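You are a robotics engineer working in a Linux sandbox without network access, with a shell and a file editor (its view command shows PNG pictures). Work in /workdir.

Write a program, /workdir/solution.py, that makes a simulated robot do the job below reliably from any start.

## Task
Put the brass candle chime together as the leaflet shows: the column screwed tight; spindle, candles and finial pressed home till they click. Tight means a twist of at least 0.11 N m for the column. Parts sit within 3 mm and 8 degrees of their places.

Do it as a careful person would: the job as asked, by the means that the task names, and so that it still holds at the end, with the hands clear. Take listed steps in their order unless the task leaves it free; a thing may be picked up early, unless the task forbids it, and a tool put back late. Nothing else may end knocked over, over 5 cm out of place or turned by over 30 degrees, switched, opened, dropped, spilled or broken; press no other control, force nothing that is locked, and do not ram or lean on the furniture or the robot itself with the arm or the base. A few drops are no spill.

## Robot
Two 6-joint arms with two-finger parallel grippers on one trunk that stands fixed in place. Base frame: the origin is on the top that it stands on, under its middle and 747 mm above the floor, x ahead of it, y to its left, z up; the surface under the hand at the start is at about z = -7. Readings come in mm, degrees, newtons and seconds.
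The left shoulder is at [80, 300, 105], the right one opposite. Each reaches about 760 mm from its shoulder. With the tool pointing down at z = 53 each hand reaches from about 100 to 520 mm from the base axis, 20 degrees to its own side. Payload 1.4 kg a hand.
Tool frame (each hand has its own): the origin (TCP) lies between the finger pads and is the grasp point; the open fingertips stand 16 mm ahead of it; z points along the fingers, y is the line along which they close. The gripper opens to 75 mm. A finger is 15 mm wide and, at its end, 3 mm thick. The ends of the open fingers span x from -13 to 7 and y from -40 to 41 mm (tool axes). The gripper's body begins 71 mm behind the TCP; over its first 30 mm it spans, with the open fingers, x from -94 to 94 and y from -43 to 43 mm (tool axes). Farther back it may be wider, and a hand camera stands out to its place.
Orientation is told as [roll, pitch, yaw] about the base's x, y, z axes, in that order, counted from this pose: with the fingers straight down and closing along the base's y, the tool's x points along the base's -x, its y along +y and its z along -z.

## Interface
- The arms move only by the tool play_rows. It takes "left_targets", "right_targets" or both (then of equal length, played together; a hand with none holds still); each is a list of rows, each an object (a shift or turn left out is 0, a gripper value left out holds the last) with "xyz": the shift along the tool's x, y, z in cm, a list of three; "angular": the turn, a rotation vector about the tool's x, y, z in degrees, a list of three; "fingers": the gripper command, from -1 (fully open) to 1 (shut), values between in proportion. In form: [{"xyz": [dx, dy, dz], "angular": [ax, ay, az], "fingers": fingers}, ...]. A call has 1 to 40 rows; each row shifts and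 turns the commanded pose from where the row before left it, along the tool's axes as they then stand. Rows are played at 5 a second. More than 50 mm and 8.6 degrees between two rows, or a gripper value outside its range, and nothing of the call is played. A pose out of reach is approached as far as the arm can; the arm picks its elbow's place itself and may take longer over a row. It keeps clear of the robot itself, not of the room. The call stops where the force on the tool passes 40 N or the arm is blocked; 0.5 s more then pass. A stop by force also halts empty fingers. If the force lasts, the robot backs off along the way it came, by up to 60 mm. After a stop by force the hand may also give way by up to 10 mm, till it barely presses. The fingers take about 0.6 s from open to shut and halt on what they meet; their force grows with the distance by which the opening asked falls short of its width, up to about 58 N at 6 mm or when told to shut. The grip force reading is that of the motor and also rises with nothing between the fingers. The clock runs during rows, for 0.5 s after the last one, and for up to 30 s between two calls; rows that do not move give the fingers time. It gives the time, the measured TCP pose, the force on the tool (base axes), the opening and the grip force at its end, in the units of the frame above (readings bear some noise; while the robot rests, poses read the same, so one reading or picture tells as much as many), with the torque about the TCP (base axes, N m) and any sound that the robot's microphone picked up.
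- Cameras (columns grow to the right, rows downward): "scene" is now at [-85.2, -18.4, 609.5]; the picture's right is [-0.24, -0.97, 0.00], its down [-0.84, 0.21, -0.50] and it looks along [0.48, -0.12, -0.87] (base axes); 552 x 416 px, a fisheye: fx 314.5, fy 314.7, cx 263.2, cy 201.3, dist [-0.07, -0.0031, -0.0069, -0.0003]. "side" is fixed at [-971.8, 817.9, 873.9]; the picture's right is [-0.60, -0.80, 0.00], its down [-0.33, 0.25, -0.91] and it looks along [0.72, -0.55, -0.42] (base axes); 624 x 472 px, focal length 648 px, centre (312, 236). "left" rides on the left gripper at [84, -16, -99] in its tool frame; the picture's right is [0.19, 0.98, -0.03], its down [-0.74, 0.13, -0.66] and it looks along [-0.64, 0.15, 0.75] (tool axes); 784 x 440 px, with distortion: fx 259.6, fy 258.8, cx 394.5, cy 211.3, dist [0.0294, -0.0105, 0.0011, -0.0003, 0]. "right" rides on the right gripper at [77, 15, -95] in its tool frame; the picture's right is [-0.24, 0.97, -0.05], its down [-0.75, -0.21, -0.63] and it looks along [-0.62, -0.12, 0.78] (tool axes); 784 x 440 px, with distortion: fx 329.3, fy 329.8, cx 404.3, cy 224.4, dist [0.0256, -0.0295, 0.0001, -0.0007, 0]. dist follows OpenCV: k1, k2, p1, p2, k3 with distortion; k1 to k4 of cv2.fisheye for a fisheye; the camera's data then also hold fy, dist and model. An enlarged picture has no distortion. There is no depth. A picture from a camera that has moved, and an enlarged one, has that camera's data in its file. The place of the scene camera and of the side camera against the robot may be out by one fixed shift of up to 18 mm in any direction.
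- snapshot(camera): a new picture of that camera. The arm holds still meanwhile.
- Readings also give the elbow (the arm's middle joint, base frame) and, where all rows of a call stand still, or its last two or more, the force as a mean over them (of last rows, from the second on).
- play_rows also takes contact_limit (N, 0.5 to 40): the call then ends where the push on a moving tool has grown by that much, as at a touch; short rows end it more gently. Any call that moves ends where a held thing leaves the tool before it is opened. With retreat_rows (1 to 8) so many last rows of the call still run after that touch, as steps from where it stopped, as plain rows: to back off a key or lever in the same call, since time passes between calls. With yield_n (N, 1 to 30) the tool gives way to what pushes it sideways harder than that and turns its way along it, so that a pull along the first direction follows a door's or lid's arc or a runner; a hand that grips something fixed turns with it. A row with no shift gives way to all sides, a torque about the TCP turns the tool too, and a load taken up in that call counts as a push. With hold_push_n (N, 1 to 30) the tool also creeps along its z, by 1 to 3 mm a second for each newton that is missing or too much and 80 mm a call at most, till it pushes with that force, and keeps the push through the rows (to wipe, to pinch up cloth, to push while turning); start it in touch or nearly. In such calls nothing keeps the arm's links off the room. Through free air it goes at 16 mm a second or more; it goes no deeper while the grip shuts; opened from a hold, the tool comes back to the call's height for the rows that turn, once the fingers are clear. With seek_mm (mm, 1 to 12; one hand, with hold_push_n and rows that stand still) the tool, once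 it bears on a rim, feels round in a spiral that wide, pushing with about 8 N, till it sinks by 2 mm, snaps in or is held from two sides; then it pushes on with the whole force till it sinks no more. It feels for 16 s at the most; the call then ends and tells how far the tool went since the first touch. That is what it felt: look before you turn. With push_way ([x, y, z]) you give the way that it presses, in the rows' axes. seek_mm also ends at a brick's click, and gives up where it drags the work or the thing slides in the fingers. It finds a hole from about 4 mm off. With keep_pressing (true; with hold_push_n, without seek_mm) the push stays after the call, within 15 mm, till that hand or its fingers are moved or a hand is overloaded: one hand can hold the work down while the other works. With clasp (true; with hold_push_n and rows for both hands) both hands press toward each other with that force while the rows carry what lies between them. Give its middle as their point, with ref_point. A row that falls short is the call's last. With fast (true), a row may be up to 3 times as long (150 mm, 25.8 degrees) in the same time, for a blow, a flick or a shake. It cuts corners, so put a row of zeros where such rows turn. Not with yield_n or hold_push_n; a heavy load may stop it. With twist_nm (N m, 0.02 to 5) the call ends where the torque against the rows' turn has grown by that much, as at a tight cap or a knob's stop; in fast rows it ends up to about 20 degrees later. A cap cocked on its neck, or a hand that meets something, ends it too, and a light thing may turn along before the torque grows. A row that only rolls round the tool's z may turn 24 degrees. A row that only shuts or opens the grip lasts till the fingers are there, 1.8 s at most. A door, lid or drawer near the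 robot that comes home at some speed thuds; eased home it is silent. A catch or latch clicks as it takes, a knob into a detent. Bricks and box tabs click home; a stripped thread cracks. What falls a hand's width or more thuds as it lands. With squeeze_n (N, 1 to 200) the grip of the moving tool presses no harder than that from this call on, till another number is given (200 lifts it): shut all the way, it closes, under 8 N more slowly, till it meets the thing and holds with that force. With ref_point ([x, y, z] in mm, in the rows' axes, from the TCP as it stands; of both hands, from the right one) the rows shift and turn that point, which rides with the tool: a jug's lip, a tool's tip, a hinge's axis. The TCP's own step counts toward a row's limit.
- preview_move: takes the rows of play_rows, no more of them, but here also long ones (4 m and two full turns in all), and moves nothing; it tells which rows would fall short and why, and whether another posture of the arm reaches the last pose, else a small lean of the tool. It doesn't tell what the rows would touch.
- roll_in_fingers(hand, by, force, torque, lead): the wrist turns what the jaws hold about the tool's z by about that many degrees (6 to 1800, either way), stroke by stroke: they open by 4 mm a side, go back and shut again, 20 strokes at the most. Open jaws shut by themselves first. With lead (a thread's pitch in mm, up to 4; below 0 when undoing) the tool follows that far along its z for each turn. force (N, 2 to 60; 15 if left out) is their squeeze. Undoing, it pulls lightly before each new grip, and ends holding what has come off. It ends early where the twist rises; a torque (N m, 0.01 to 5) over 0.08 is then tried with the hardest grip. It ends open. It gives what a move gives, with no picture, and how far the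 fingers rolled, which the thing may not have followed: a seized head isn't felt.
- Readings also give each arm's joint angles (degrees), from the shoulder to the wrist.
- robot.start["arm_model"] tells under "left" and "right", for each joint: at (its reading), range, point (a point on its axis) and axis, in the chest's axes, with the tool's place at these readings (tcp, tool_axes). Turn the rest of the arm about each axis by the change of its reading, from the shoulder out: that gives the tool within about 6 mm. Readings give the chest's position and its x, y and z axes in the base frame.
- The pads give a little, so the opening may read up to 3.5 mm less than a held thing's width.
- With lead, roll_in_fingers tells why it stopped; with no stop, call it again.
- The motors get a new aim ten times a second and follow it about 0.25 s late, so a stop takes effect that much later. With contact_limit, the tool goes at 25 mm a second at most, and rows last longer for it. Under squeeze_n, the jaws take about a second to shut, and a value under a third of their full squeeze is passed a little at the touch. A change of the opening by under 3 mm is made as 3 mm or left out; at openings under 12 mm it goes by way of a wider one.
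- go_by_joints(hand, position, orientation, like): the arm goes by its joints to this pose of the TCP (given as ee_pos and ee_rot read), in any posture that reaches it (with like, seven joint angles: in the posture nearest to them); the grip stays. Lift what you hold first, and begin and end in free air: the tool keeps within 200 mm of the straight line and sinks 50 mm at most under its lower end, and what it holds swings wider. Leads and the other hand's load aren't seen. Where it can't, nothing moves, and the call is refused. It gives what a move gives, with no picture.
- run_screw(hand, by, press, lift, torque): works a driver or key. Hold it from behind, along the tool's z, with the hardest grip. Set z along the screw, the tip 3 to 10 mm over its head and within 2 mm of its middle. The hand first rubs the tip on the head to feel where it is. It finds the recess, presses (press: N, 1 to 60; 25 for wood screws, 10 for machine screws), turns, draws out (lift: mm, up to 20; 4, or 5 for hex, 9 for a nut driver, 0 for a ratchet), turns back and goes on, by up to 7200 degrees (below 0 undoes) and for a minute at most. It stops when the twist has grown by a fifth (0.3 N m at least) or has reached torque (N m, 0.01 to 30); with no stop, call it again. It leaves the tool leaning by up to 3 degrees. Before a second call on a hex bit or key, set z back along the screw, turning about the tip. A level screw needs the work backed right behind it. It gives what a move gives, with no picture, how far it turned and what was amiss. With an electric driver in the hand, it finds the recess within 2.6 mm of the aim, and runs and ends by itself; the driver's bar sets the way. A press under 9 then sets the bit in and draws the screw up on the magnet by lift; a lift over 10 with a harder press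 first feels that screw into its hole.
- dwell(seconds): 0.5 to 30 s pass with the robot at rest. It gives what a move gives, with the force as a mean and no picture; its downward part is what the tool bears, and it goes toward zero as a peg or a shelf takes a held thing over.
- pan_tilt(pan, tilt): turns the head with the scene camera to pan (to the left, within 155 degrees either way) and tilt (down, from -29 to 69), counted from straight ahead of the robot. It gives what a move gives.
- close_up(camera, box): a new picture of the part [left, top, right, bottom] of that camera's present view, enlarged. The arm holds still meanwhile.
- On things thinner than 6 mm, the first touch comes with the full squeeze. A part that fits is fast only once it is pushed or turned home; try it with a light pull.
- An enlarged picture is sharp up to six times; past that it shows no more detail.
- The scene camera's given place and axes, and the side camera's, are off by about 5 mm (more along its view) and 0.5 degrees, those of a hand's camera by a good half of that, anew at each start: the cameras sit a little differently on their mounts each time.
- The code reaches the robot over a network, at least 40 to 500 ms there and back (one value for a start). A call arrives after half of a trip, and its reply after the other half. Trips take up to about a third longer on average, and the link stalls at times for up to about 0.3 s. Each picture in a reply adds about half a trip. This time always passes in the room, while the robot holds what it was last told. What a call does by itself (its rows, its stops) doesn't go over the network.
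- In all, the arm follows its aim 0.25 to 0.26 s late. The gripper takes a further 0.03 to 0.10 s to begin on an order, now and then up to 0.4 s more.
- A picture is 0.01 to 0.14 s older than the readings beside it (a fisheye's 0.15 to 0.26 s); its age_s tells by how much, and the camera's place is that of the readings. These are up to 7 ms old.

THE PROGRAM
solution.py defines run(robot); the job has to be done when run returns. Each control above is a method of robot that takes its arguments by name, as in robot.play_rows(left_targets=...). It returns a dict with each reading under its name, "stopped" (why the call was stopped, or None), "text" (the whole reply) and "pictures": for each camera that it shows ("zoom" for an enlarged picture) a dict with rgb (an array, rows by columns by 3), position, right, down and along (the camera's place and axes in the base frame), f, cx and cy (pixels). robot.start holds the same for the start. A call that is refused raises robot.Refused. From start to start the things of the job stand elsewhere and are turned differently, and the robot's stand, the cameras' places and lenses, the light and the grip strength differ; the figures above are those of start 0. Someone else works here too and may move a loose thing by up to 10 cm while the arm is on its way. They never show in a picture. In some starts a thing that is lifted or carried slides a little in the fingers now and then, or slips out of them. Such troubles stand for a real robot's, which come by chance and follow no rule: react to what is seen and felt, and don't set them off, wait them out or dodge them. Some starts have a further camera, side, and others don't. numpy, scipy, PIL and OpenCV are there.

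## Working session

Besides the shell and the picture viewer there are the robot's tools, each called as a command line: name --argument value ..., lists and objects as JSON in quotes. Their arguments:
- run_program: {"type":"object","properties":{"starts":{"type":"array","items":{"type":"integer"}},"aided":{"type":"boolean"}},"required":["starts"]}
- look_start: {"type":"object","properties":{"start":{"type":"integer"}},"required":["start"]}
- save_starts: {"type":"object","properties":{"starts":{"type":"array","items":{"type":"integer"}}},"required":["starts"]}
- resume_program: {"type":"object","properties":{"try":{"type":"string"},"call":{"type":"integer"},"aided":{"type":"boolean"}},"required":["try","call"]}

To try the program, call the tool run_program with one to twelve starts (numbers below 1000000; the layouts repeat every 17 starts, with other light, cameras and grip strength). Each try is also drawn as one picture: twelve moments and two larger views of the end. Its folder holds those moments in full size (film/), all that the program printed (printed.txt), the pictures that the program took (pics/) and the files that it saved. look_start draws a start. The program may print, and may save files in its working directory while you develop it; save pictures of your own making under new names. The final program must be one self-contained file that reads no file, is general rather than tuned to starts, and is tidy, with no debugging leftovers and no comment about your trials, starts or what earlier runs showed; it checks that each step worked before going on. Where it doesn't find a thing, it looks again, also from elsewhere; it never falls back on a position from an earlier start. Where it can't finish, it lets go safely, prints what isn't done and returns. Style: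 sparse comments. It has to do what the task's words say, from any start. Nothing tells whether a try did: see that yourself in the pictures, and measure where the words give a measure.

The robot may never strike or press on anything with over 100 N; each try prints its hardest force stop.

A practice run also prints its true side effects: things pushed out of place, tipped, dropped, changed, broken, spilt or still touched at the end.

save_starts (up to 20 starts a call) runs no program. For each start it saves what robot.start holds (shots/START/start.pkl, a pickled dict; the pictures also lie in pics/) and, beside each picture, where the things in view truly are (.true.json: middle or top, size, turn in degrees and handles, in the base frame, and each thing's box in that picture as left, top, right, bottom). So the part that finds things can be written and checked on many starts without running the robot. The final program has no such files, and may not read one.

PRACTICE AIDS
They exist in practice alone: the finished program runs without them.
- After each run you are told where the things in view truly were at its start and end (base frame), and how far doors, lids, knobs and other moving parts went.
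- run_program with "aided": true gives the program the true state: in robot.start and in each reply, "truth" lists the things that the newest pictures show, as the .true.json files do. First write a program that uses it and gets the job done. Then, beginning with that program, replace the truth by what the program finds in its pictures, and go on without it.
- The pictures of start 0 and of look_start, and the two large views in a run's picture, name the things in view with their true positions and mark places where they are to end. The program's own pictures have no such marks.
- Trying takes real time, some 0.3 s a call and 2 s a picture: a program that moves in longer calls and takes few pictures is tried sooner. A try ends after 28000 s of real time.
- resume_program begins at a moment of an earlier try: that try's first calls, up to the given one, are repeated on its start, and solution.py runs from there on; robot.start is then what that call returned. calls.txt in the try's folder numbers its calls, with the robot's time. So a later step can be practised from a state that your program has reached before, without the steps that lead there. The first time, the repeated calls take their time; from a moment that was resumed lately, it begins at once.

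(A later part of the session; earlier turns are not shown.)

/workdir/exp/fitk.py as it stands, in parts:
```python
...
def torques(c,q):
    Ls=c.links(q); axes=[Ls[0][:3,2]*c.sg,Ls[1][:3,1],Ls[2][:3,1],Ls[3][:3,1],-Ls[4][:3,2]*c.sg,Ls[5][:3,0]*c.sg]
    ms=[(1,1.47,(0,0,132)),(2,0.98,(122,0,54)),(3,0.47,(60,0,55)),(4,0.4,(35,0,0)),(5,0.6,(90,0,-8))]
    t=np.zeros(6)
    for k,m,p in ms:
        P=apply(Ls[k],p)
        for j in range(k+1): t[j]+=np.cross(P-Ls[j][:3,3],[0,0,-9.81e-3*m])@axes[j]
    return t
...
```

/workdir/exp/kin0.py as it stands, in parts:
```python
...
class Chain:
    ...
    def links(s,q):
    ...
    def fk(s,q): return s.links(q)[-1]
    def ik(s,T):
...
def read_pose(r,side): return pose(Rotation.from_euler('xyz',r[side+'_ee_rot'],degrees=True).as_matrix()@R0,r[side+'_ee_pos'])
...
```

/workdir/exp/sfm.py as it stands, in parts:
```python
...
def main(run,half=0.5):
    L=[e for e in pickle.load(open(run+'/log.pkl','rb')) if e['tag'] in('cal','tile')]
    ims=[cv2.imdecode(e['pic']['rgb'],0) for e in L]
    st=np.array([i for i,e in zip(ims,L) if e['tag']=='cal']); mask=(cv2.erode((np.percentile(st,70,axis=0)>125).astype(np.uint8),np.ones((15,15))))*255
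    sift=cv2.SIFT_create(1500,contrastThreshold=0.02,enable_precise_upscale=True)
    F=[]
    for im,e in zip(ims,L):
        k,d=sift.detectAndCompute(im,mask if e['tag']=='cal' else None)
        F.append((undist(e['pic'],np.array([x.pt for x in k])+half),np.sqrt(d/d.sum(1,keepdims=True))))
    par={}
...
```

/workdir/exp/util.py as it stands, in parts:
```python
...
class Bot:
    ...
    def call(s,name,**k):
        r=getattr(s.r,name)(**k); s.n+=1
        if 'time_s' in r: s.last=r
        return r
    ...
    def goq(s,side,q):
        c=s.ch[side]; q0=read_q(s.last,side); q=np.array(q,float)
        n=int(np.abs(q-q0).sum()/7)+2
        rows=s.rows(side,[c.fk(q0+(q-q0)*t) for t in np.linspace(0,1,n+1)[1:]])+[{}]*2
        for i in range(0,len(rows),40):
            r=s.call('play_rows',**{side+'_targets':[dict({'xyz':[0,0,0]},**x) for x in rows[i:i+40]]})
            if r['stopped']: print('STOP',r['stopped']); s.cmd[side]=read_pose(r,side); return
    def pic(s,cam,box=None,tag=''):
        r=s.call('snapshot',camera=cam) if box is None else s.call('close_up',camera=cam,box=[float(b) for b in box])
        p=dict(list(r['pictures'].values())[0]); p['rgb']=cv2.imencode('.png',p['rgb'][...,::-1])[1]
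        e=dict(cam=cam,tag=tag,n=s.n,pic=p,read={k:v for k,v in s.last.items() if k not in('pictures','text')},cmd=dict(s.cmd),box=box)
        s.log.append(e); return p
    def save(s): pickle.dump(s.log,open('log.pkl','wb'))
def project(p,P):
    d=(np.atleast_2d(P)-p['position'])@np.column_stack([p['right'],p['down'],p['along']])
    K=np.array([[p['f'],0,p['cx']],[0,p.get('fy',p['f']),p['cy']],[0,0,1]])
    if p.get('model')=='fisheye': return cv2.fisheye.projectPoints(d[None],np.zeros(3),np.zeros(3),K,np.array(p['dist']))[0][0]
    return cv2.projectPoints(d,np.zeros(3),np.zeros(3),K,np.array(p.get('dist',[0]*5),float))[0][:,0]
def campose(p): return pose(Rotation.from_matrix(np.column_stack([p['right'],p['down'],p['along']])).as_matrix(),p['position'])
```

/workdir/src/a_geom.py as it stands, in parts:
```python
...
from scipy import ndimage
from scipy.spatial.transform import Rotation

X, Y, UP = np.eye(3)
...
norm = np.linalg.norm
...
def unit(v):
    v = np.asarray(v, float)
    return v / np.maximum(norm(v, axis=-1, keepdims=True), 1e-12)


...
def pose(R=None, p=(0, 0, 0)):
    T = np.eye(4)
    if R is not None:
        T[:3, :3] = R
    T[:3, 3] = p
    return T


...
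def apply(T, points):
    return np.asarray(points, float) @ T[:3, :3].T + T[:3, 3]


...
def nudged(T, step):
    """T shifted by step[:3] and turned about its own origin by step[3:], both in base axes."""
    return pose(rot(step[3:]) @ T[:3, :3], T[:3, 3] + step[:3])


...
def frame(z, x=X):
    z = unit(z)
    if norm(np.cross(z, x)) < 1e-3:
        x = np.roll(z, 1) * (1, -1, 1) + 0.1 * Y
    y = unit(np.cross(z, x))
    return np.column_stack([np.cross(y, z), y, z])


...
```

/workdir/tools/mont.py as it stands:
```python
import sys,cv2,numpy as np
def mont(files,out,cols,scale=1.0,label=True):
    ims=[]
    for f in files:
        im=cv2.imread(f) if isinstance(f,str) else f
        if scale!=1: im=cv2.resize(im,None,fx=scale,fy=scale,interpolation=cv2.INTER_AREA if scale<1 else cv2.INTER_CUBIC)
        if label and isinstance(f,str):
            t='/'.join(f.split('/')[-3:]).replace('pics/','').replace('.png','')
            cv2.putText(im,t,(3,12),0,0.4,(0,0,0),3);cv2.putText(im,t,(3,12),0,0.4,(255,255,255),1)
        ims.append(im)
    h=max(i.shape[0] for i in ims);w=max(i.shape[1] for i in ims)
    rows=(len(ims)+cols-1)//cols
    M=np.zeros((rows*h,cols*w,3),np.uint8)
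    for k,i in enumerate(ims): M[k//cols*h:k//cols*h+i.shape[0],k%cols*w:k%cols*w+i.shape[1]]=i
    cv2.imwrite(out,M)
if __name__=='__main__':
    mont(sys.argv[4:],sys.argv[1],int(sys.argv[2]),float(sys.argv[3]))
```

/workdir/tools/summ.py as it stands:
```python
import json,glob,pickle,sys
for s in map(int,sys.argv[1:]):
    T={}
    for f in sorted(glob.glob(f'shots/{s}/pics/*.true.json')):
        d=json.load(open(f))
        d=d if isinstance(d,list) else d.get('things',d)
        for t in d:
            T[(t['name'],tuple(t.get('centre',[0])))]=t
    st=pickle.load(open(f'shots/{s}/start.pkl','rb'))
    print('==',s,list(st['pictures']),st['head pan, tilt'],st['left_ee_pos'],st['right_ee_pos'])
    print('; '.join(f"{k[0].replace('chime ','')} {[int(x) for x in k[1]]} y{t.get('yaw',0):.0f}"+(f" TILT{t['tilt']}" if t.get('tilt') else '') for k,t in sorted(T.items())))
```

```bash
cd /workdir; cat > solution.py <<'E'
import sys; sys.path.insert(0,'/workdir/exp')
from util import *
def run(robot):
    b=Bot(robot); rng=np.random.default_rng(0)
    tr=robot.start['truth']
    b.call('pan_tilt',pan=0,tilt=50)
    home=[0,-15,90,80,90,0]; park=[-50,-15,90,80,90,0]
    for side in b.ch: b.goq(side,home)
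    for side in b.ch: b.goq(side,park)
    sp=b.pic('scene')
    def zoom(cam,p,P,size,tag):
        u=project(p,P)[0]; h=max(size/2/norm(P-p['position'])*p['f']*1.3,20)
        W,H=(551,415) if cam=='scene' else (783,439)
        try: b.pic(cam,np.r_[u-h,u+h].clip(0,[W,H,W,H]),tag)
        except robot.Refused as e: print(e)
    for side,names in (('right',['chime base','column','finial','spindle','fan wheel','boat carousel']),('left',['bell','chime candle'])):
        c=b.ch[side]; p0=dict(robot.start['pictures'][side])
        M=inv(read_pose(robot.start,side))@campose(p0)
        S=[]
        while len(S)<2500:
            q=rng.uniform([-50,-60,30,-20,15,-110],[80,50,160,85,165,110])
            T=c.fk(q); C=T@M; W=c.links(q)[4]
            if min(T[2,3]-30,C[2,3]-20,W[2,3]-50)<125 or T[2,3]>300 or max(T[0,3],C[0,3]+40,W[0,3]+40)>440 or T[0,3]<160 or C[0,3]<150 or T[1,3]*c.sg>100: continue
            S.append((q,C))
        b.goq(side,home)
        for name in names:
            t=[t for t in tr if t['name']==name][-1]; P=np.array(t['centre'])
            good=[]
            for q,C in S:
                d=apply(inv(C),P)
                if d[2]>0 and abs(d[0]/d[2])<0.6 and -0.55<d[1]/d[2]<-0.3: good.append((q,C,unit(P-C[:3,3]),norm(d)))
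            picks=[min(good,key=lambda g:g[3]),min(good,key=lambda g:g[3]/900-g[2][2])]
            picks.append(min(good,key=lambda g:g[3]/900-g[2][2]+0.7*abs(g[2]@picks[1][2])))
            for q,C,_,_ in picks:
                b.goq(side,home); b.goq(side,q); p=b.pic(side,tag='w_'+name); zoom(side,p,P,max(t['size']),name)
                if name=='chime base': zoom(side,p,P-[0,0,35],40,'stud')
        b.goq(side,home)
        if side=='right':
            for ax,sg in ((1,1),(1,-1),(0,1),(0,-1)):
                best=None
                for i in range(6000):
                    P=rng.uniform([200,-200,200],[380,50,350]); v=unit(sp['position']-P)*sg
                    z=unit(np.cross(v,rng.normal(size=3)))
                    T=pose(frame(z,v if ax==0 else np.cross(v,z)),P); q=c.ik(T)
                    if q is None or (T@M)[2,3]<160 or z[2]>0.2: continue
                    s=P[1]+200*z[1]
                    if best is None or s>best[0]: best=(s,q,T)
                if best:
                    b.goq(side,home); b.goq(side,best[1]); zoom('scene',sp,apply(best[2],[-10,0,-80]),200,'grip'); zoom('scene',sp,apply(best[2],[-10,0,-30]),100,'grip')
                    b.call('play_rows',right_targets=[{'fingers':1}]); zoom('scene',sp,apply(best[2],[-10,0,-30]),100,'gripshut')
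                    b.call('play_rows',right_targets=[{'fingers':-1}])
            b.goq(side,home)
            for f in (-1,-0.5,0,0.5,0.8,1,0.5,-1):
                b.call('play_rows',right_targets=[{'fingers':f}]); b.pic(side,tag='fing'); b.pic(side,[250,80,550,380],tag='fingz'); print(f,b.last['right_grip_width'],b.last['right_finger_force'])
        b.goq(side,park)
    b.save()
E
```

```text
(no output)
```

run_program --starts '[2]' --aided true

```text
start 2: the program ran to its end; ended at 532 s after 175 calls; force stops 0; side effects: none; picture: runs/006_start2/film.png
truly, at the start (base frame, mm): chime base middle [313.0, -23.0, 42.0], turned 82.0 degrees; boat carousel middle [232.0, -382.0, 40.0], turned 168.0 degrees; fan wheel middle [341.0, -381.0, 12.0], turned -70.0 degrees; bell middle [132.0, 189.0, 7.0], turned -130.0 degrees; bell middle [410.0, 352.0, 7.0], turned -18.0 degrees; column middle [385.0, -132.0, 4.0], turned 1.0 degrees; spindle middle [386.0, -241.0, 57.0], turned -95.0 degrees; finial middle [354.0, -220.0, 9.0], turned -170.0 degrees; chime candle middle [228.0, 205.0, 42.0], turned 101.0 degrees; chime candle middle [297.0, 237.0, 42.0], turned -116.0 degrees; chime candle middle [238.0, 139.0, 42.0], turned 1.0 degrees; chime candle middle [308.0, 148.0, 42.0], turned 31.0 degrees; brass parts board middle [304.0, -314.0, 4.0], turned -95.0 degrees; candle board middle [302.0, 193.0, 4.0], turned -83.0 degrees; leaflet middle [557.0, -7.0, 125.0], turned -89.0 degrees; yellow napkin middle [274.0, 610.0, 8.0], its own corners [[158.0, 653.0, -4.0], [195.0, 567.0, -8.0], [333.0, 515.0, -5.0], [305.0, 669.0, -4.0]], 33% lying open
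truly, at the end (base frame, mm): chime base middle [313.0, -23.0, 42.0], turned 82.0 degrees; boat carousel middle [232.0, -382.0, 40.0], turned 168.0 degrees; fan wheel middle [341.0, -381.0, 12.0], turned -70.0 degrees; bell middle [132.0, 189.0, 7.0], turned -130.0 degrees; bell middle [410.0, 352.0, 7.0], turned -18.0 degrees; column middle [385.0, -132.0, 4.0], turned 1.0 degrees; spindle middle [386.0, -241.0, 57.0], turned -95.0 degrees; finial middle [354.0, -220.0, 9.0], turned -170.0 degrees; chime candle middle [228.0, 205.0, 42.0], turned 101.0 degrees; chime candle middle [297.0, 237.0, 42.0], turned -116.0 degrees; chime candle middle [238.0, 139.0, 42.0], turned 1.0 degrees; chime candle middle [308.0, 148.0, 42.0], turned 31.0 degrees; yellow napkin middle [274.0, 610.0, 8.0], its own corners [[158.0, 653.0, -4.0], [195.0, 567.0, -8.0], [333.0, 515.0, -5.0], [305.0, 669.0, -4.0]], 33% lying open; brass parts board middle [304.0, -314.0, 4.0], turned -95.0 degrees; orange t-shirt middle [206.0, -706.0, 27.0], its own corners (two of the hem, then the upper outer ends) [[161.0, -713.0, -5.0], [202.0, -718.0, -7.0], [254.0, -776.0, -7.0], [183.0, -604.0, -7.0]], the middle of its top edge [259.0, -690.0, -1.0], 20% lying open; candle board middle [302.0, 193.0, 4.0], turned -83.0 degrees
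-1 74.5 0.0
-0.5 56.5 0.1
0 37.4 0.1
0.5 18.6 0.1
0.8 7.0 0.0
1 0.0 42.3
0.5 19.1 0.1
-1 75.1 0.1
```

```bash
cd /workdir; cat > exp/show.py <<'E'
import sys; sys.path[:0]=['/workdir/exp','/workdir/tools']
from util import *
from mont import mont
L=pickle.load(open(sys.argv[1]+'/log.pkl','rb'))
ims=[]
for i,e in enumerate(L):
    if e['tag'] in sys.argv[5:]:
        im=cv2.imdecode(e['pic']['rgb'],1); cv2.putText(im,str(i),(5,30),0,1,(0,0,255),2); ims.append(im)
mont(ims,sys.argv[2],int(sys.argv[3]),float(sys.argv[4]))
E
python3 exp/show.py runs/006_start2 v/a.png 3 0.7 'chime base' stud; python3 exp/show.py runs/006_start2 v/b.png 3 0.6 column finial spindle;  python3 exp/show.py runs/006_start2 v/c.png 3 0.6 'fan wheel' 'boat carousel' bell
```

```text
(no output)
```

View /workdir/v/a.png

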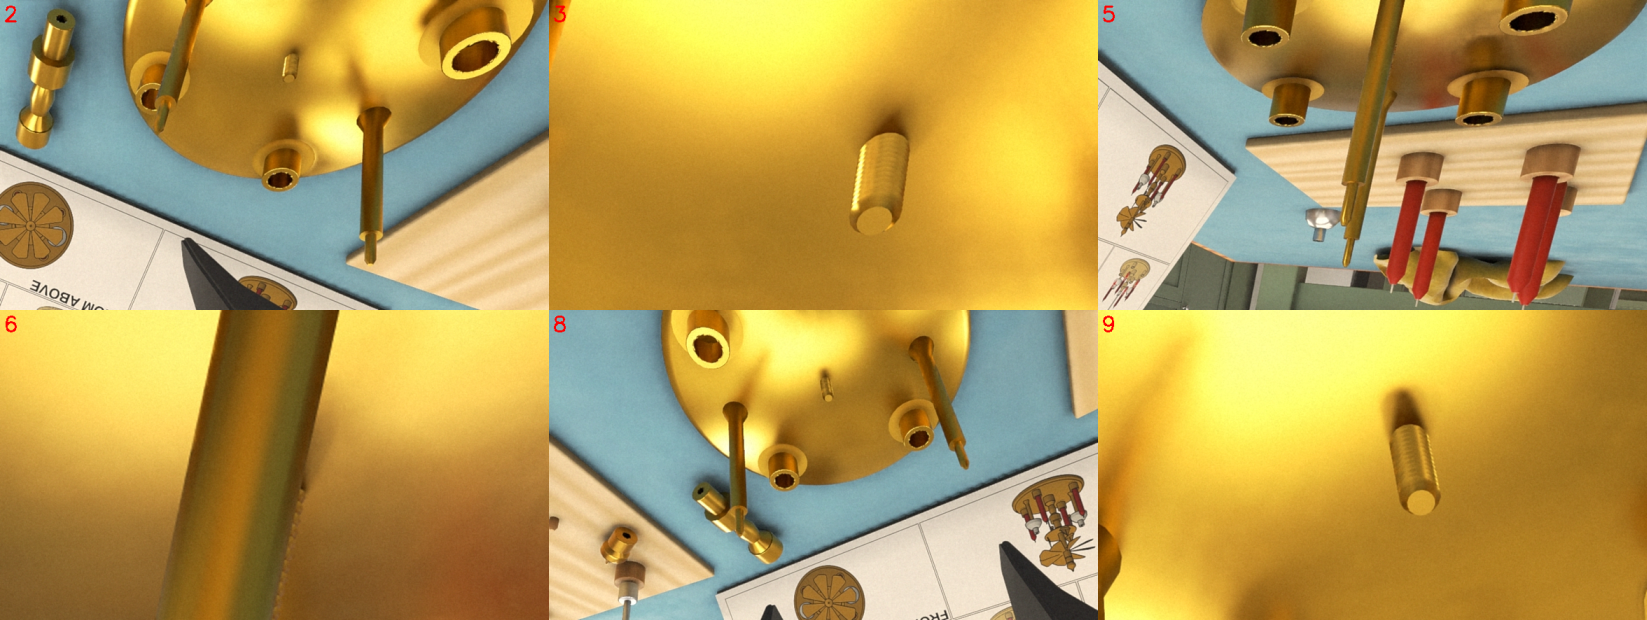

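View /workdir/v/b.png

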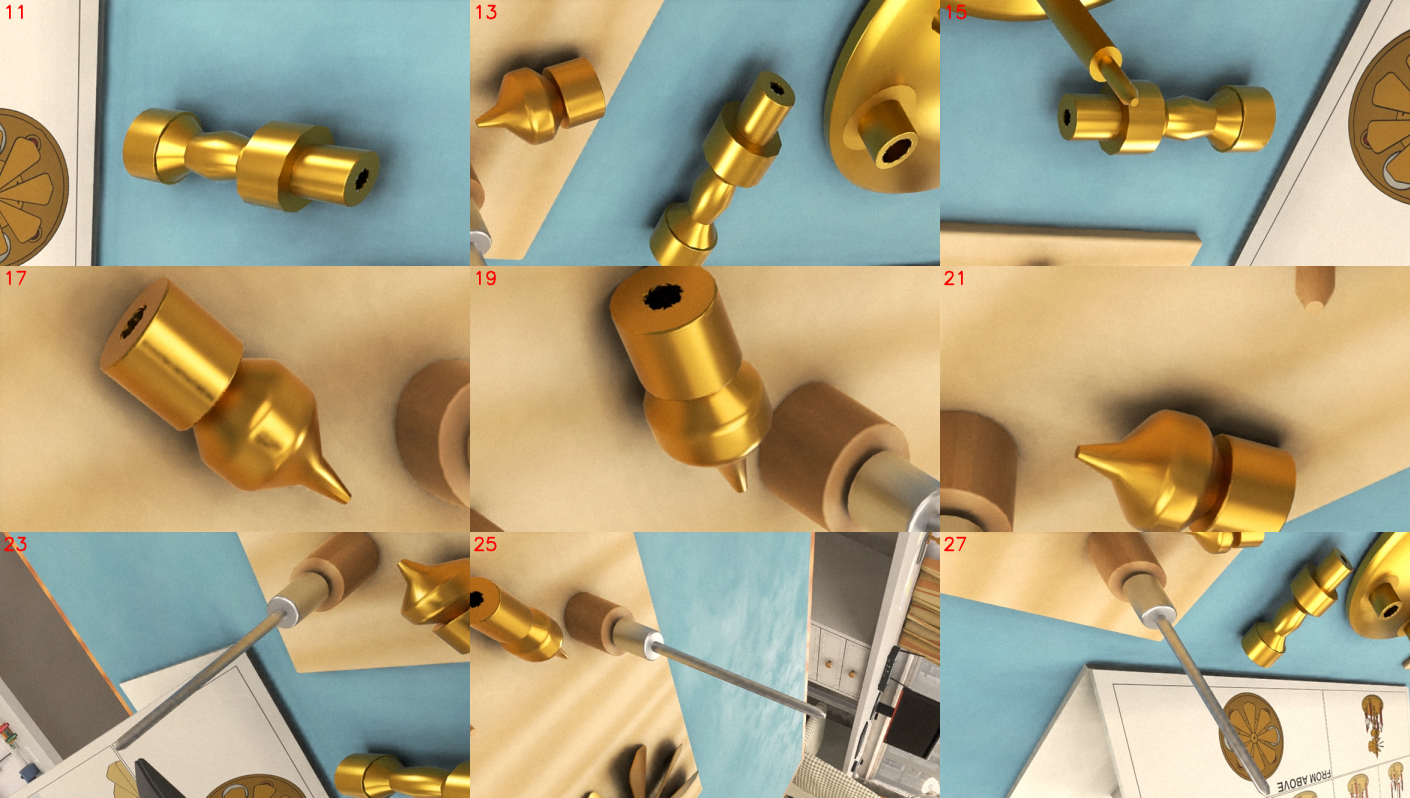

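View /workdir/v/c.png

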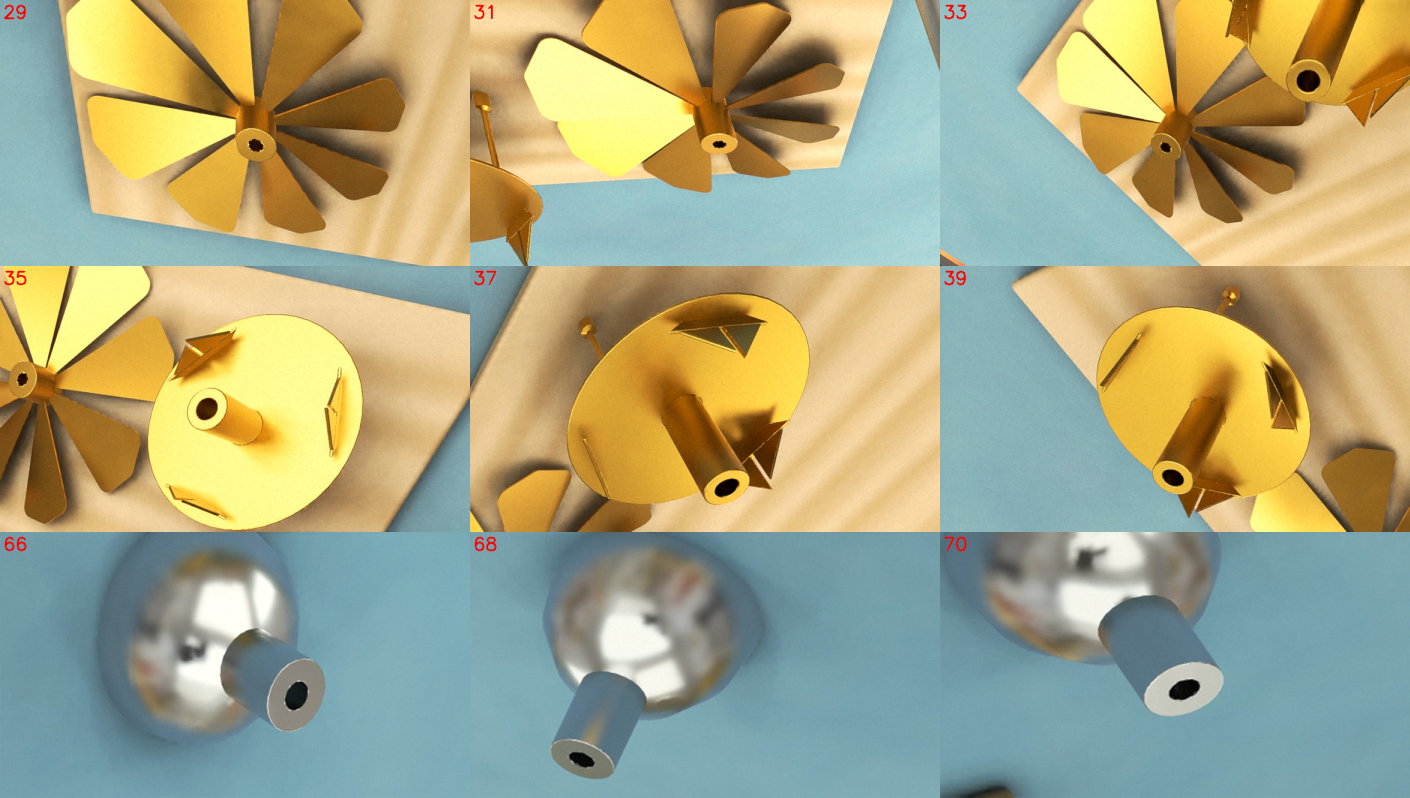

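```bash
cd /workdir; cat > exp/grip.py <<'E'
import sys; sys.path[:0]=['/workdir/exp','/workdir/tools']
from util import *
from fitk import torques
from mont import mont
L=pickle.load(open('runs/006_start2/log.pkl','rb')); st=pickle.load(open('shots/2/start.pkl','rb')); c=Chain(st,'right');c.lo-=9;c.hi+=9
for i in (2,3,11,17,40,41,42,51): print(i,L[i]['tag'],np.round(L[i]['box']) if L[i]['box'] is not None else None,{k:L[i]['pic'][k] for k in('f','cx','cy')},cv2.imdecode(L[i]['pic']['rgb'],1).shape)
print(st['pictures']['right']['f'],st['pictures']['right']['cx'],st['pictures']['right']['cy'],st['pictures']['scene']['f'])
ims=[]
for i,e in enumerate(L):
    if e['tag'] not in('grip','gripshut'): continue
    q=c.ik(read_pose(e['read'],'right')); q=q+np.array([-0.1,0.21,-0.04,0.59,1.48,2.15])+torques(c,q)*[0,.04,.06,.25,.69,.84]
    T=c.fk(q); p=dict(e['pic']); C=nudged(campose(p),np.array([2.91,4.8,4.53,.15*RAD,1.21*RAD,-.2*RAD]))
    p['position']=C[:3,3];p['right'],p['down'],p['along']=C[:3,:3].T
    im=cv2.imdecode(p['rgb'],1); im=(255*(im/255.)**0.6).astype(np.uint8)
    v=np.abs(unit(apply(inv(T),C[:3,3]))); ax=0 if v[1]>v[0] else 1
    for a in range(-100,101,20):
        for z in range(-180,21,20):
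            P=np.zeros(3);P[ax]=a;P[2]=z;u=project(p,apply(T,P))[0].astype(int)
            cv2.circle(im,tuple(u),3 if a==0 and z==0 else 1,(0,0,255) if a==0 or z==0 else (0,255,0),-1)
    u=project(p,apply(T,np.eye(3)[ax]*20))[0].astype(int);cv2.putText(im,'xy'[ax],tuple(u),0,.7,(0,0,255),2)
    ims.append(im)
mont(ims,'v/a.png',3,0.95)
E
python3 exp/grip.py
```

```text
2 chime base [393.   0. 678. 214.] {'f': 597.5, 'cx': 66.4, 'cy': 437.1} (443, 784, 3)
3 stud [509.   6. 570.  67.] {'f': 2093.2, 'cx': -748.9, 'cy': 1453.1} (443, 784, 3)
11 column [452.   0. 574. 113.] {'f': 1142.4, 'cx': -131.5, 'cy': 816.5} (443, 784, 3)
17 finial [219.  38. 273.  92.] {'f': 2419.3, 'cx': 1463.1, 'cy': 1409.7} (443, 784, 3)
40 grip [211. 120. 361. 270.] {'f': 1063.6, 'cx': 209.2, 'cy': 335.0} (552, 552, 3)
41 grip [220. 157. 295. 233.] {'f': 2059.2, 'cx': 355.3, 'cy': 381.9} (552, 552, 3)
42 gripshut [220. 157. 295. 233.] {'f': 2059.2, 'cx': 355.3, 'cy': 381.9} (552, 552, 3)
51 fing None {'f': 298.6, 'cx': 377.7, 'cy': 211.0} (440, 784, 3)
298.6 377.7 211.0 308.1
```

View /workdir/v/a.png

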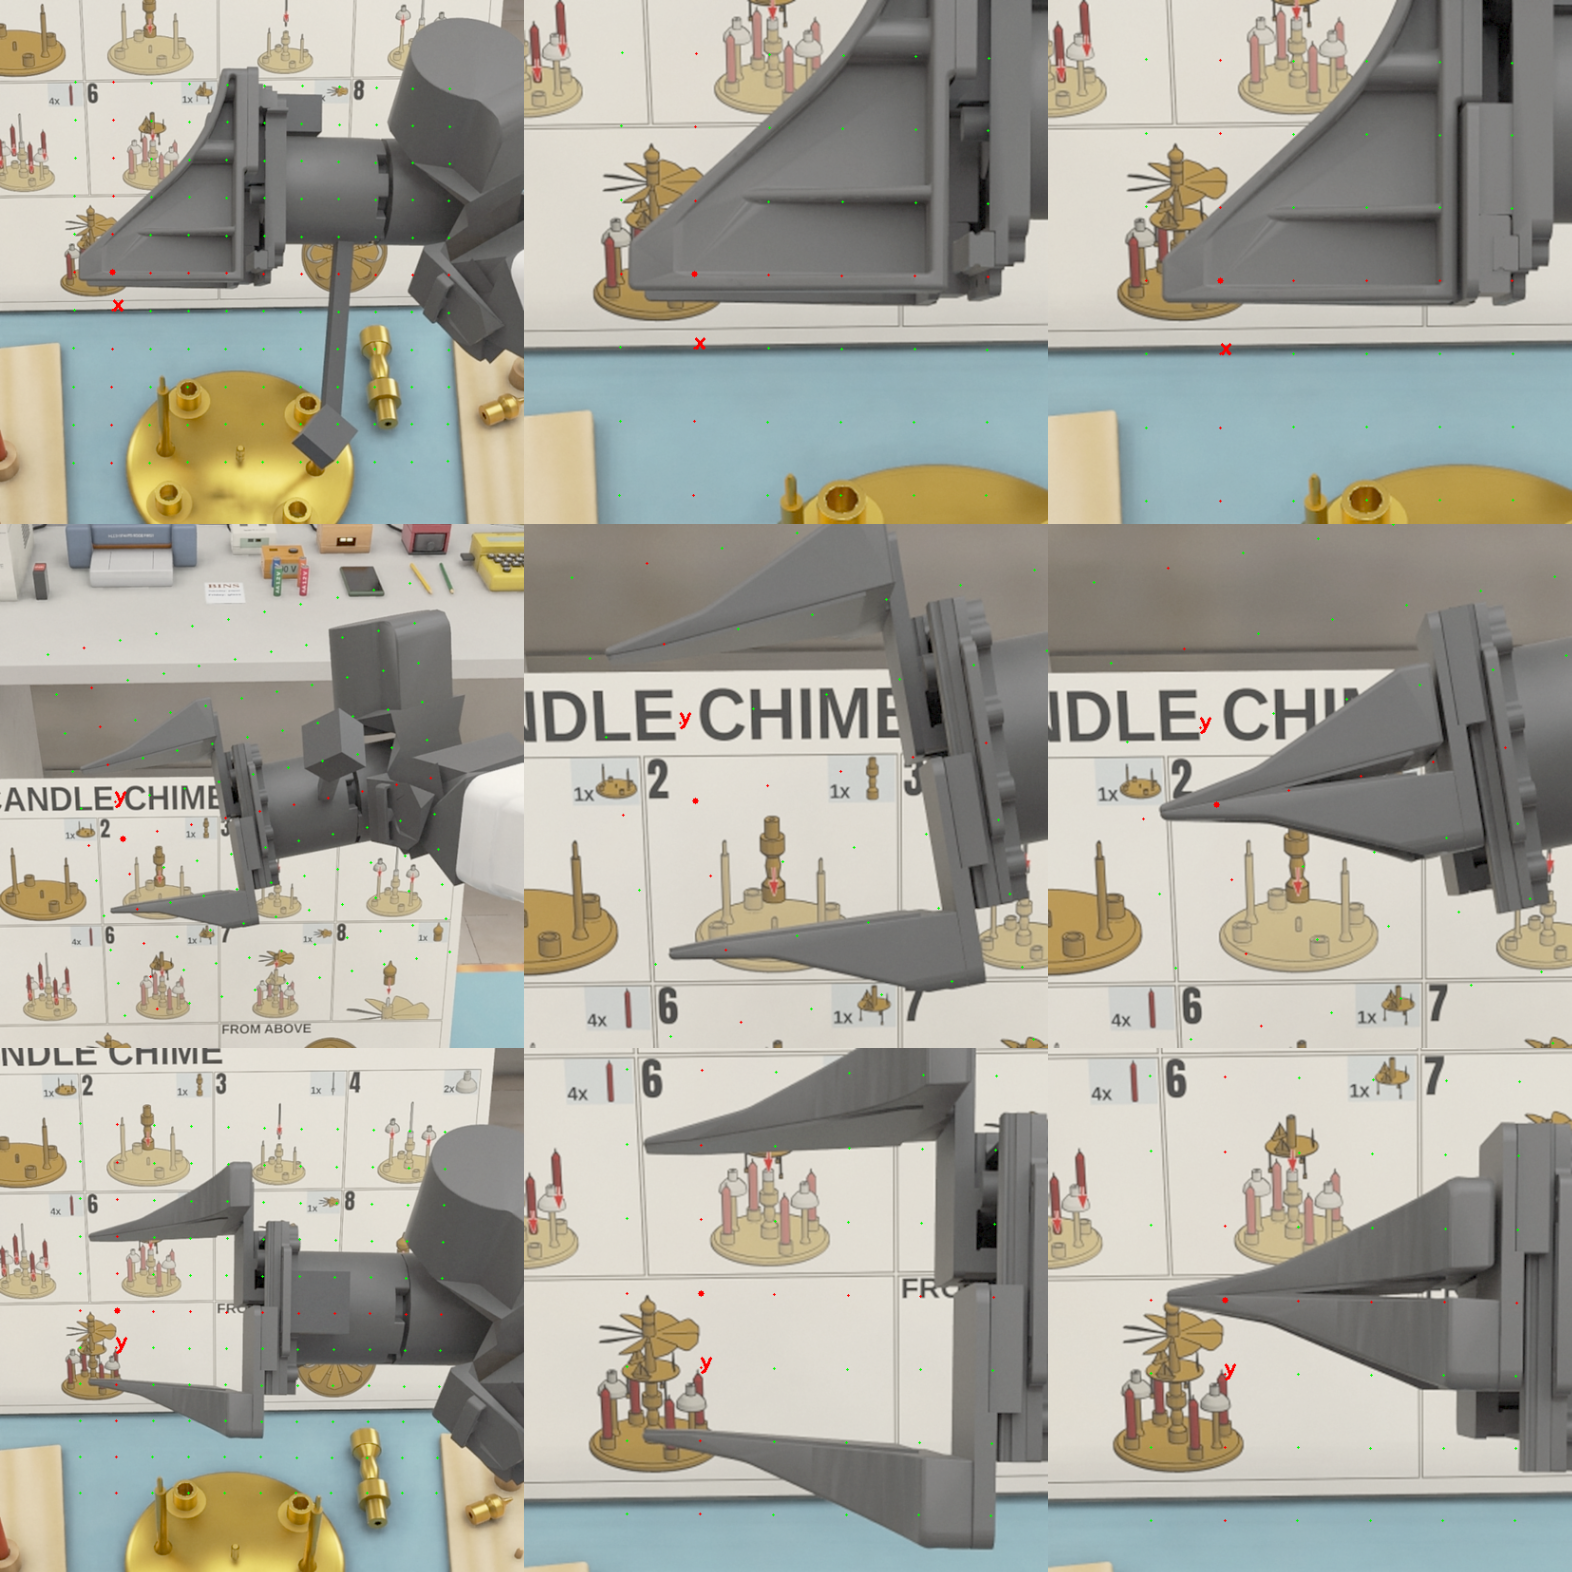

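```bash
cd /workdir
cat > src/b_shape.py <<'E'
from a_geom import *  # DEV


# ---------------------------------------------------------------- solids and their outlines

def hull(points):
    planes = ConvexHull(np.asarray(points, float)).equations
    return np.unique(planes.round(5), axis=0)


def box(x, y, z):
    return np.array(list(itertools.product(x, y, z)), float)


def ring(radius, z, count):
    a = (np.arange(count) + 0.5) * 2 * math.pi / count
    return np.column_stack([radius * np.cos(a), radius * np.sin(a), np.full(count, float(z))])


def between(a, b, step):
    count = max(1, round(norm(np.subtract(b, a)) / step))
    return np.linspace(a, b, 2 * count + 1)[1::2]


class Shape:
    """A solid of turned profiles [(x, y, [(r, z), ...])], flat polygons and convex blocks."""

    def __init__(self, lathes=(), plates=(), blocks=(), step=1.5):
        edges, sides, cones, skin = [np.zeros((0, 14))], [], [], []
        for x, y, profile in lathes:
            profile, at = np.array(profile, float), np.array([x, y, 0.0])
            along = unit(np.diff(profile, axis=0))
            out = along[:, ::-1] * (1, -1)
            for a, b, n in zip(profile, profile[1:], out):
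                for r, z in between(a, b, 1.5 * step):
                    skin.append(at + ring(r, z, int(4 + 3 * r / step)))
                if b[1] > a[1]:
                    cones.append([x, y, *a, *b])
                    sides += [[x, y, *p, *n, way] for p in between(a, b, step) for way in (1, -1)]
            for (r, z), n1, n2, ahead in zip(profile[1:], out, out[1:], along[1:]):
                radial = ring(1, 0, int(np.clip(2 * math.pi * r / step, 12, 90)))
                flags = np.tile([ahead @ n1 < 0, n1 @ n2 < 0.65], (len(radial), 1))
                edges.append(np.hstack([at + r * radial + z * UP, np.cross(UP, radial),
                                        n1[0] * radial + n1[1] * UP, n2[0] * radial + n2[1] * UP, flags]))
        self.blocks = [hull(b) for b in blocks]
        skin += list(blocks)
        for corners in plates:
            corners = np.array(corners, float)
            middle = corners.mean(0)
            face = unit(np.cross(corners[0] - middle, corners[1] - middle))
            self.blocks.append(hull(np.vstack([corners + 0.1 * face, corners - 0.1 * face])))
            for a, b in zip(corners, np.roll(corners, -1, 0)):
                out = 0.001 * unit(np.cross(b - a, face))
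                rim = between(a, b, step)
                edges.append([[*p, *unit(b - a), *(out + face), *(out - face), 1, 1] for p in rim])
                skin += [middle + share * (rim[::2] - middle) for share in (0.5, 0.9)] + [[a]]
        self.edges, self.sides = np.vstack(edges), np.reshape(sides, (-1, 7))
        self.cones, self.skin = np.reshape(cones, (-1, 6)), np.vstack(skin)
        self.middle = (self.skin.min(0) + self.skin.max(0)) / 2
        self.radius = norm(self.skin - self.middle, axis=1).max() + step

    def hides(self, points, eye):
        """Which of the points this solid hides from the eye."""
        hidden = np.zeros(len(points), bool)
        d = eye - points
        t = np.clip(((self.middle - points) * d).sum(1) / (d * d).sum(1), 0, 1)
        near = np.flatnonzero(norm(points + t[:, None] * d - self.middle, axis=1) < self.radius)
        if not len(near):
            return hidden
        p, d = points[near], d[near] + 1e-7
        if len(self.cones):
            x, y, r0, z0, r1, z1 = self.cones.T
            ta, tb = (z0 - p[:, 2:]) / d[:, 2:], (z1 - p[:, 2:]) / d[:, 2:]
            first, last = np.maximum(np.minimum(ta, tb), 0), np.minimum(np.maximum(ta, tb), 1)
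            slope = (r1 - r0) / (z1 - z0)
            px, py, r, dr = p[:, :1] - x, p[:, 1:2] - y, r0 + slope * (p[:, 2:] - z0), slope * d[:, 2:]
            a = d[:, :1] ** 2 + d[:, 1:2] ** 2 - dr * dr
            b, c = px * d[:, :1] + py * d[:, 1:2] - r * dr, px * px + py * py - r * r
            t = np.where(a > 0, np.clip(-b / a, first, last), np.where(a * (first + last) + 2 * b > 0, first, last))
            hidden[near] = ((first < last) & ((a * t + 2 * b) * t + c < 0)).any(1)
        for planes in self.blocks:
            rate = d @ planes[:, :3].T
            t = -(p @ planes[:, :3].T + planes[:, 3]) / rate
            hidden[near] |= np.where(rate < 0, t, 0).max(1, initial=0) < np.where(rate > 0, t, 1).min(1, initial=1)
        return hidden

    def outline(self, eye):
        """Points on the edges that the eye sees: place, tangent, outward normal, whether on the rim."""
        e = self.edges
        sight = eye - e[:, :3]
        f1, f2 = (sight * e[:, 6:9]).sum(1) > 0, (sight * e[:, 9:12]).sum(1) > 0
        rim = (e[:, 12] > 0) & (f1 != f2)
        keep = rim | (e[:, 13] > 0) & f1 & f2
        e, rim = e[keep], rim[keep]
        x, y, r, z, nr, nz, way = self.sides.T
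        cos = (nr * r - nz * (eye[2] - z)) / (nr * np.hypot(eye[0] - x, eye[1] - y) + 1e-9)
        a = np.arctan2(eye[1] - y, eye[0] - x) + way * np.arccos(np.clip(cos, -1, 1))
        c, s = np.cos(a), np.sin(a)
        side = np.column_stack([x + r * c, y + r * s, z, -nz * c, -nz * s, nr, nr * c, nr * s, nz])[abs(cos) < 0.98]
        found = np.vstack([np.hstack([e[:, :6], unit(e[:, 6:9] + e[:, 9:12])]), side])
        rim = np.r_[rim, np.ones(len(side), bool)]
        seen = ~self.hides(found[:, :3] + 0.12 * found[:, 6:], eye)
        return found[seen, :3], found[seen, 3:6], found[seen, 6:], rim[seen]
E
sed -i 's/^from scipy.spatial.transform import Rotation/from scipy.spatial import ConvexHull\nfrom scipy.spatial.transform import Rotation/' src/a_geom.py
cat > exp/half.py <<'E'
import sys; sys.path[:0]=['/workdir/exp']
from util import *
L=pickle.load(open('runs/006_start2/log.pkl','rb'))
for i,j in [(40,41),(43,44),(46,47),(2,3),(8,9)]:
    a,b=L[i]['pic'],L[j]['pic']; A=cv2.imdecode(a['rgb'],0).astype(np.float32);B=cv2.imdecode(b['rgb'],0).astype(np.float32)
    k=a['f']/b['f']; M=np.array([[k,0,a['cx']-k*b['cx']],[0,k,a['cy']-k*b['cy']]],np.float32)
    cc,W=cv2.findTransformECC(cv2.GaussianBlur(B,(0,0),0.6/k),A,M.copy(),cv2.MOTION_AFFINE,(3,100,1e-7),None,1)
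    c=np.array([B.shape[1]/2,B.shape[0]/2,1]);print(cc,(W-M)@c/(1-k),W[0,0]/k,W[1,1]/k)
E
python3 exp/half.py;  python3 exp/show.py runs/006_start2 v/c.png 2 1 'chime candle'; python3 - <<'E'
import pickle,cv2,numpy as np
L=pickle.load(open('/workdir/runs/006_start2/log.pkl','rb'))
a=cv2.imread('/workdir/v/c.png'); b=cv2.imdecode(L[56]['pic']['rgb'],1); a[443:443+b.shape[0],784:]=b; cv2.imwrite('/workdir/v/c.png',a)
E
```

```text
0.9976884495040081 [-0.33876458 -0.45378092] 0.9993496 0.9994677
0.9983999632184054 [-0.32517494 -0.52650226] 1.0000429 0.9999448
0.9981438251063808 [0.03854357 0.14890038] 1.0005845 1.0004578
0.9928666071776531 [-0.29308858 -0.36499119] 1.0001366 0.99995
0.993973721718294 [-0.26759082  0.19396976] 0.99663985 0.9831504
```

View /workdir/v/c.png

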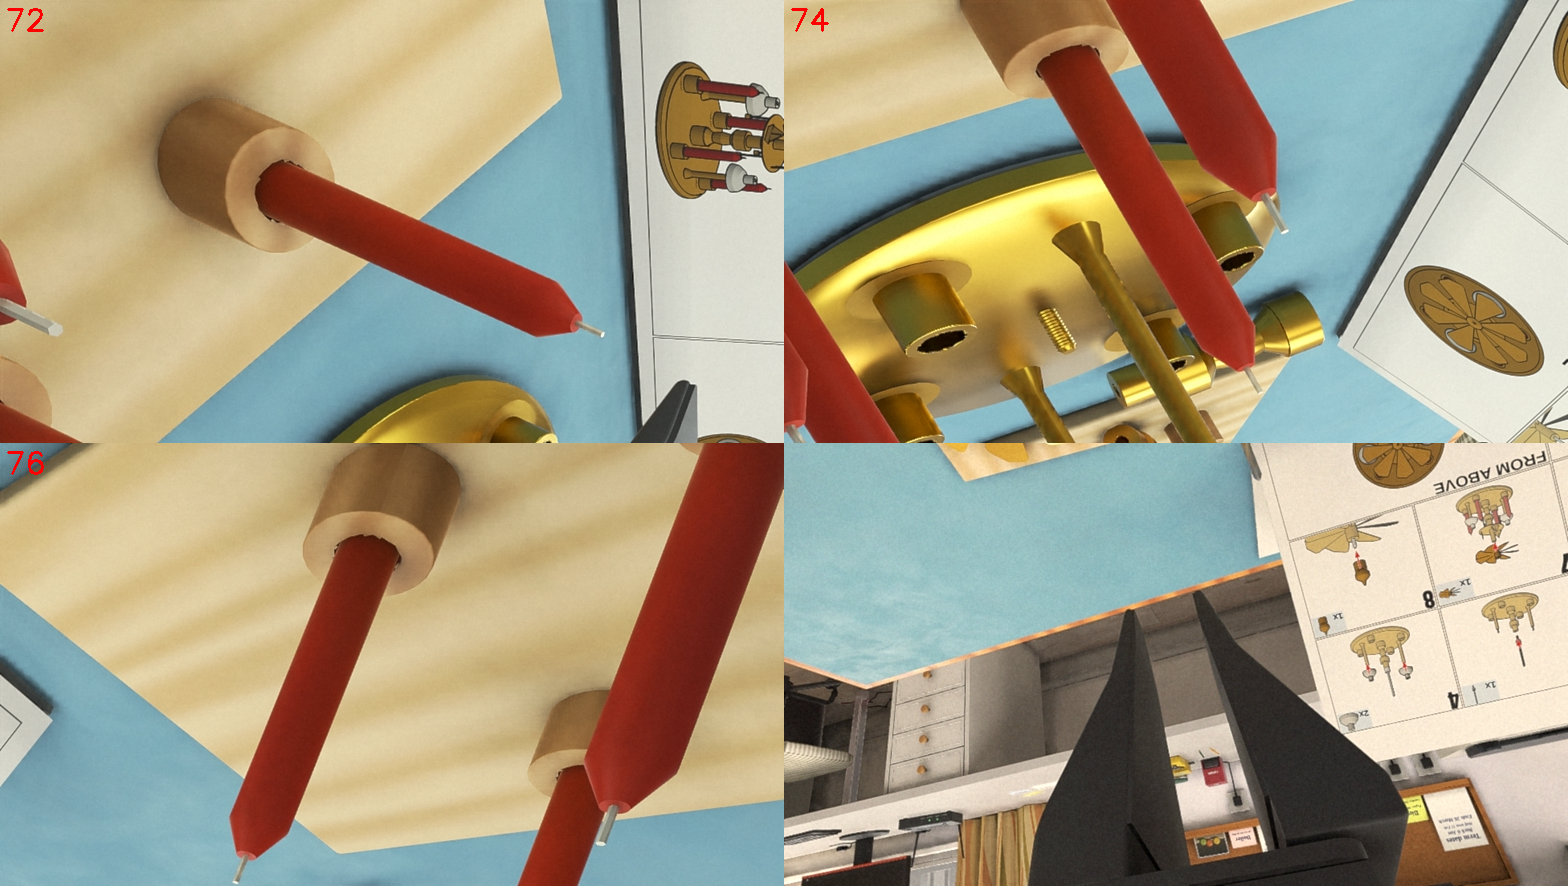

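```bash
cd /workdir; cat > exp/meas.py <<'E'
import sys; sys.path[:0]=['/workdir/exp','/workdir/tools','/workdir/src']
from util import *
from b_shape import *
from fitk import torques
from mont import mont
np.set_printoptions(precision=2,suppress=True,linewidth=170)
L=pickle.load(open('runs/006_start2/log.pkl','rb')); st=pickle.load(open('shots/2/start.pkl','rb')); c=Chain(st,'right');c.lo-=9;c.hi+=9
M0=inv(read_pose(st,'right'))@campose(st['pictures']['right']); M=nudged(M0,np.array([5.21,4.4,-2.88,-.07*RAD,.03*RAD,2.13*RAD]))
def cam(i):
    e=L[i];C=campose(e['pic'])
    if e['cam']=='scene': return nudged(C,np.array([3.83,5.16,3.83,.1*RAD,1.25*RAD,-.24*RAD]))
    if e['cam']=='left': return C
    q=c.ik(C@inv(M0));t=torques(c,q)
    return c.fk(q+[-0.13,0.24,0.04,0.25,1.5,0]+t*[0,.04,.06,.27,.45,.13]+np.tanh(t/0.03)*[0,.02,.04,.25,.08,.02]+np.sign(q[0])*np.array([-.12,0,0,0,0,0]))@M
def ray(i,u):
    p=L[i]['pic'];C=cam(i);return C[:3,3],unit(C[:3,:3]@[(u[0]+.5-p['cx'])/p['f'],(u[1]+.5-p['cy'])/p['f'],1])
def tri(*obs):
    A=np.zeros((3,3));b=np.zeros(3);rs=[ray(o[0],o[1:]) for o in obs]
    for o,d in rs: K=np.eye(3)-np.outer(d,d);A+=K;b+=K@o
    P=np.linalg.solve(A,b);print(P,np.array([norm(np.cross(P-o,d)) for o,d in rs]));return P
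def proj(i,P,C=None):
    p=L[i]['pic'];d=apply(inv(cam(i) if C is None else C),np.atleast_2d(P));return d[:,:2]/d[:,2:]*p['f']+[p['cx']-.5,p['cy']-.5]
def img(i): return cv2.imdecode(L[i]['pic']['rgb'],1)
if __name__=='__main__':
    def m(i,x,y,s=0.6,w=470,h=266): return (i,(x%w)/s,(y%h)/s)
    print('coltop');tri(m(11,362,179),m(13,776,89),m(15,1067,117))
    print('finial');a=tri(m(17,133,322),m(19,663,297));b=tri(m(17,348,499),m(19,742,490),m(21,1078,451));print(norm(a-b))
    print('spindle');tri(m(23,118,746),m(25,822,712),m(27,1266,792));tri(m(23,282,612),m(25,654,644),m(27,1160,617))
    print('fan');tri(m(29,256,145),m(31,719,145),m(33,1166,147),m(35,22,379))
    print('car');tri(m(35,207,408),m(37,727,487),m(39,1172,478),m(33,1308,80))
    print('ball');tri(m(37,588,328),m(39,1230,296),m(31,482,102))
    print('mast');tri(m(37,745,356),m(39,1189,517),m(35,186,345))
    n=lambda i,x,y:m(i,x,y,0.7,549,310)
    print('stud');tri(n(3,874,221),n(9,1421,503))
    print('pin');tri(n(2,371,262),n(8,965,467));tri(n(2,160,131),n(8,741,532))
    print('sh');tri(n(2,371,235),n(8,955,441))
    print('cup');tri(n(2,476,55));tri(n(2,280,180),n(8,917,438));tri(n(2,152,97),n(8,785,480))
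E
sed -i 's/tri(n(2,476,55));//' exp/meas.py; python3 exp/meas.py
```

```text
coltop
[ 338.66 -135.65    0.82] [0.35 0.14 0.32]
finial
[ 343.67 -206.74    3.99] [0.15 0.15]
[ 355.99 -240.17    7.5 ] [0.37 0.39 0.71]
35.803127682507494
spindle
[ 383.99 -243.75  107.69] [1.08 0.88 0.86]
[ 382.08 -244.31   26.59] [0.92 1.18 1.07]
fan
[ 334.57 -384.69   20.21] [0.49 0.64 0.61 0.74]
car
[ 226.9  -384.63   78.09] [0.47 0.44 0.51 0.26]
ball
[ 227.08 -396.3   -33.31] [ 3.79 24.56 21.09]
mast
[ 225.78 -395.93   73.74] [30.07 16.45 15.12]
stud
[310.18 -25.56  14.54] [0.27 0.27]
pin
[318.9   27.56  88.01] [0.51 0.51]
[302.89 -78.    87.6 ] [0.18 0.18]
sh
[318.35  27.53  73.09] [0.41 0.41]
cup
[358.76  10.59  16.72] [0.11 0.11]
[348.37 -76.22  13.4 ] [0.66 0.66]
```

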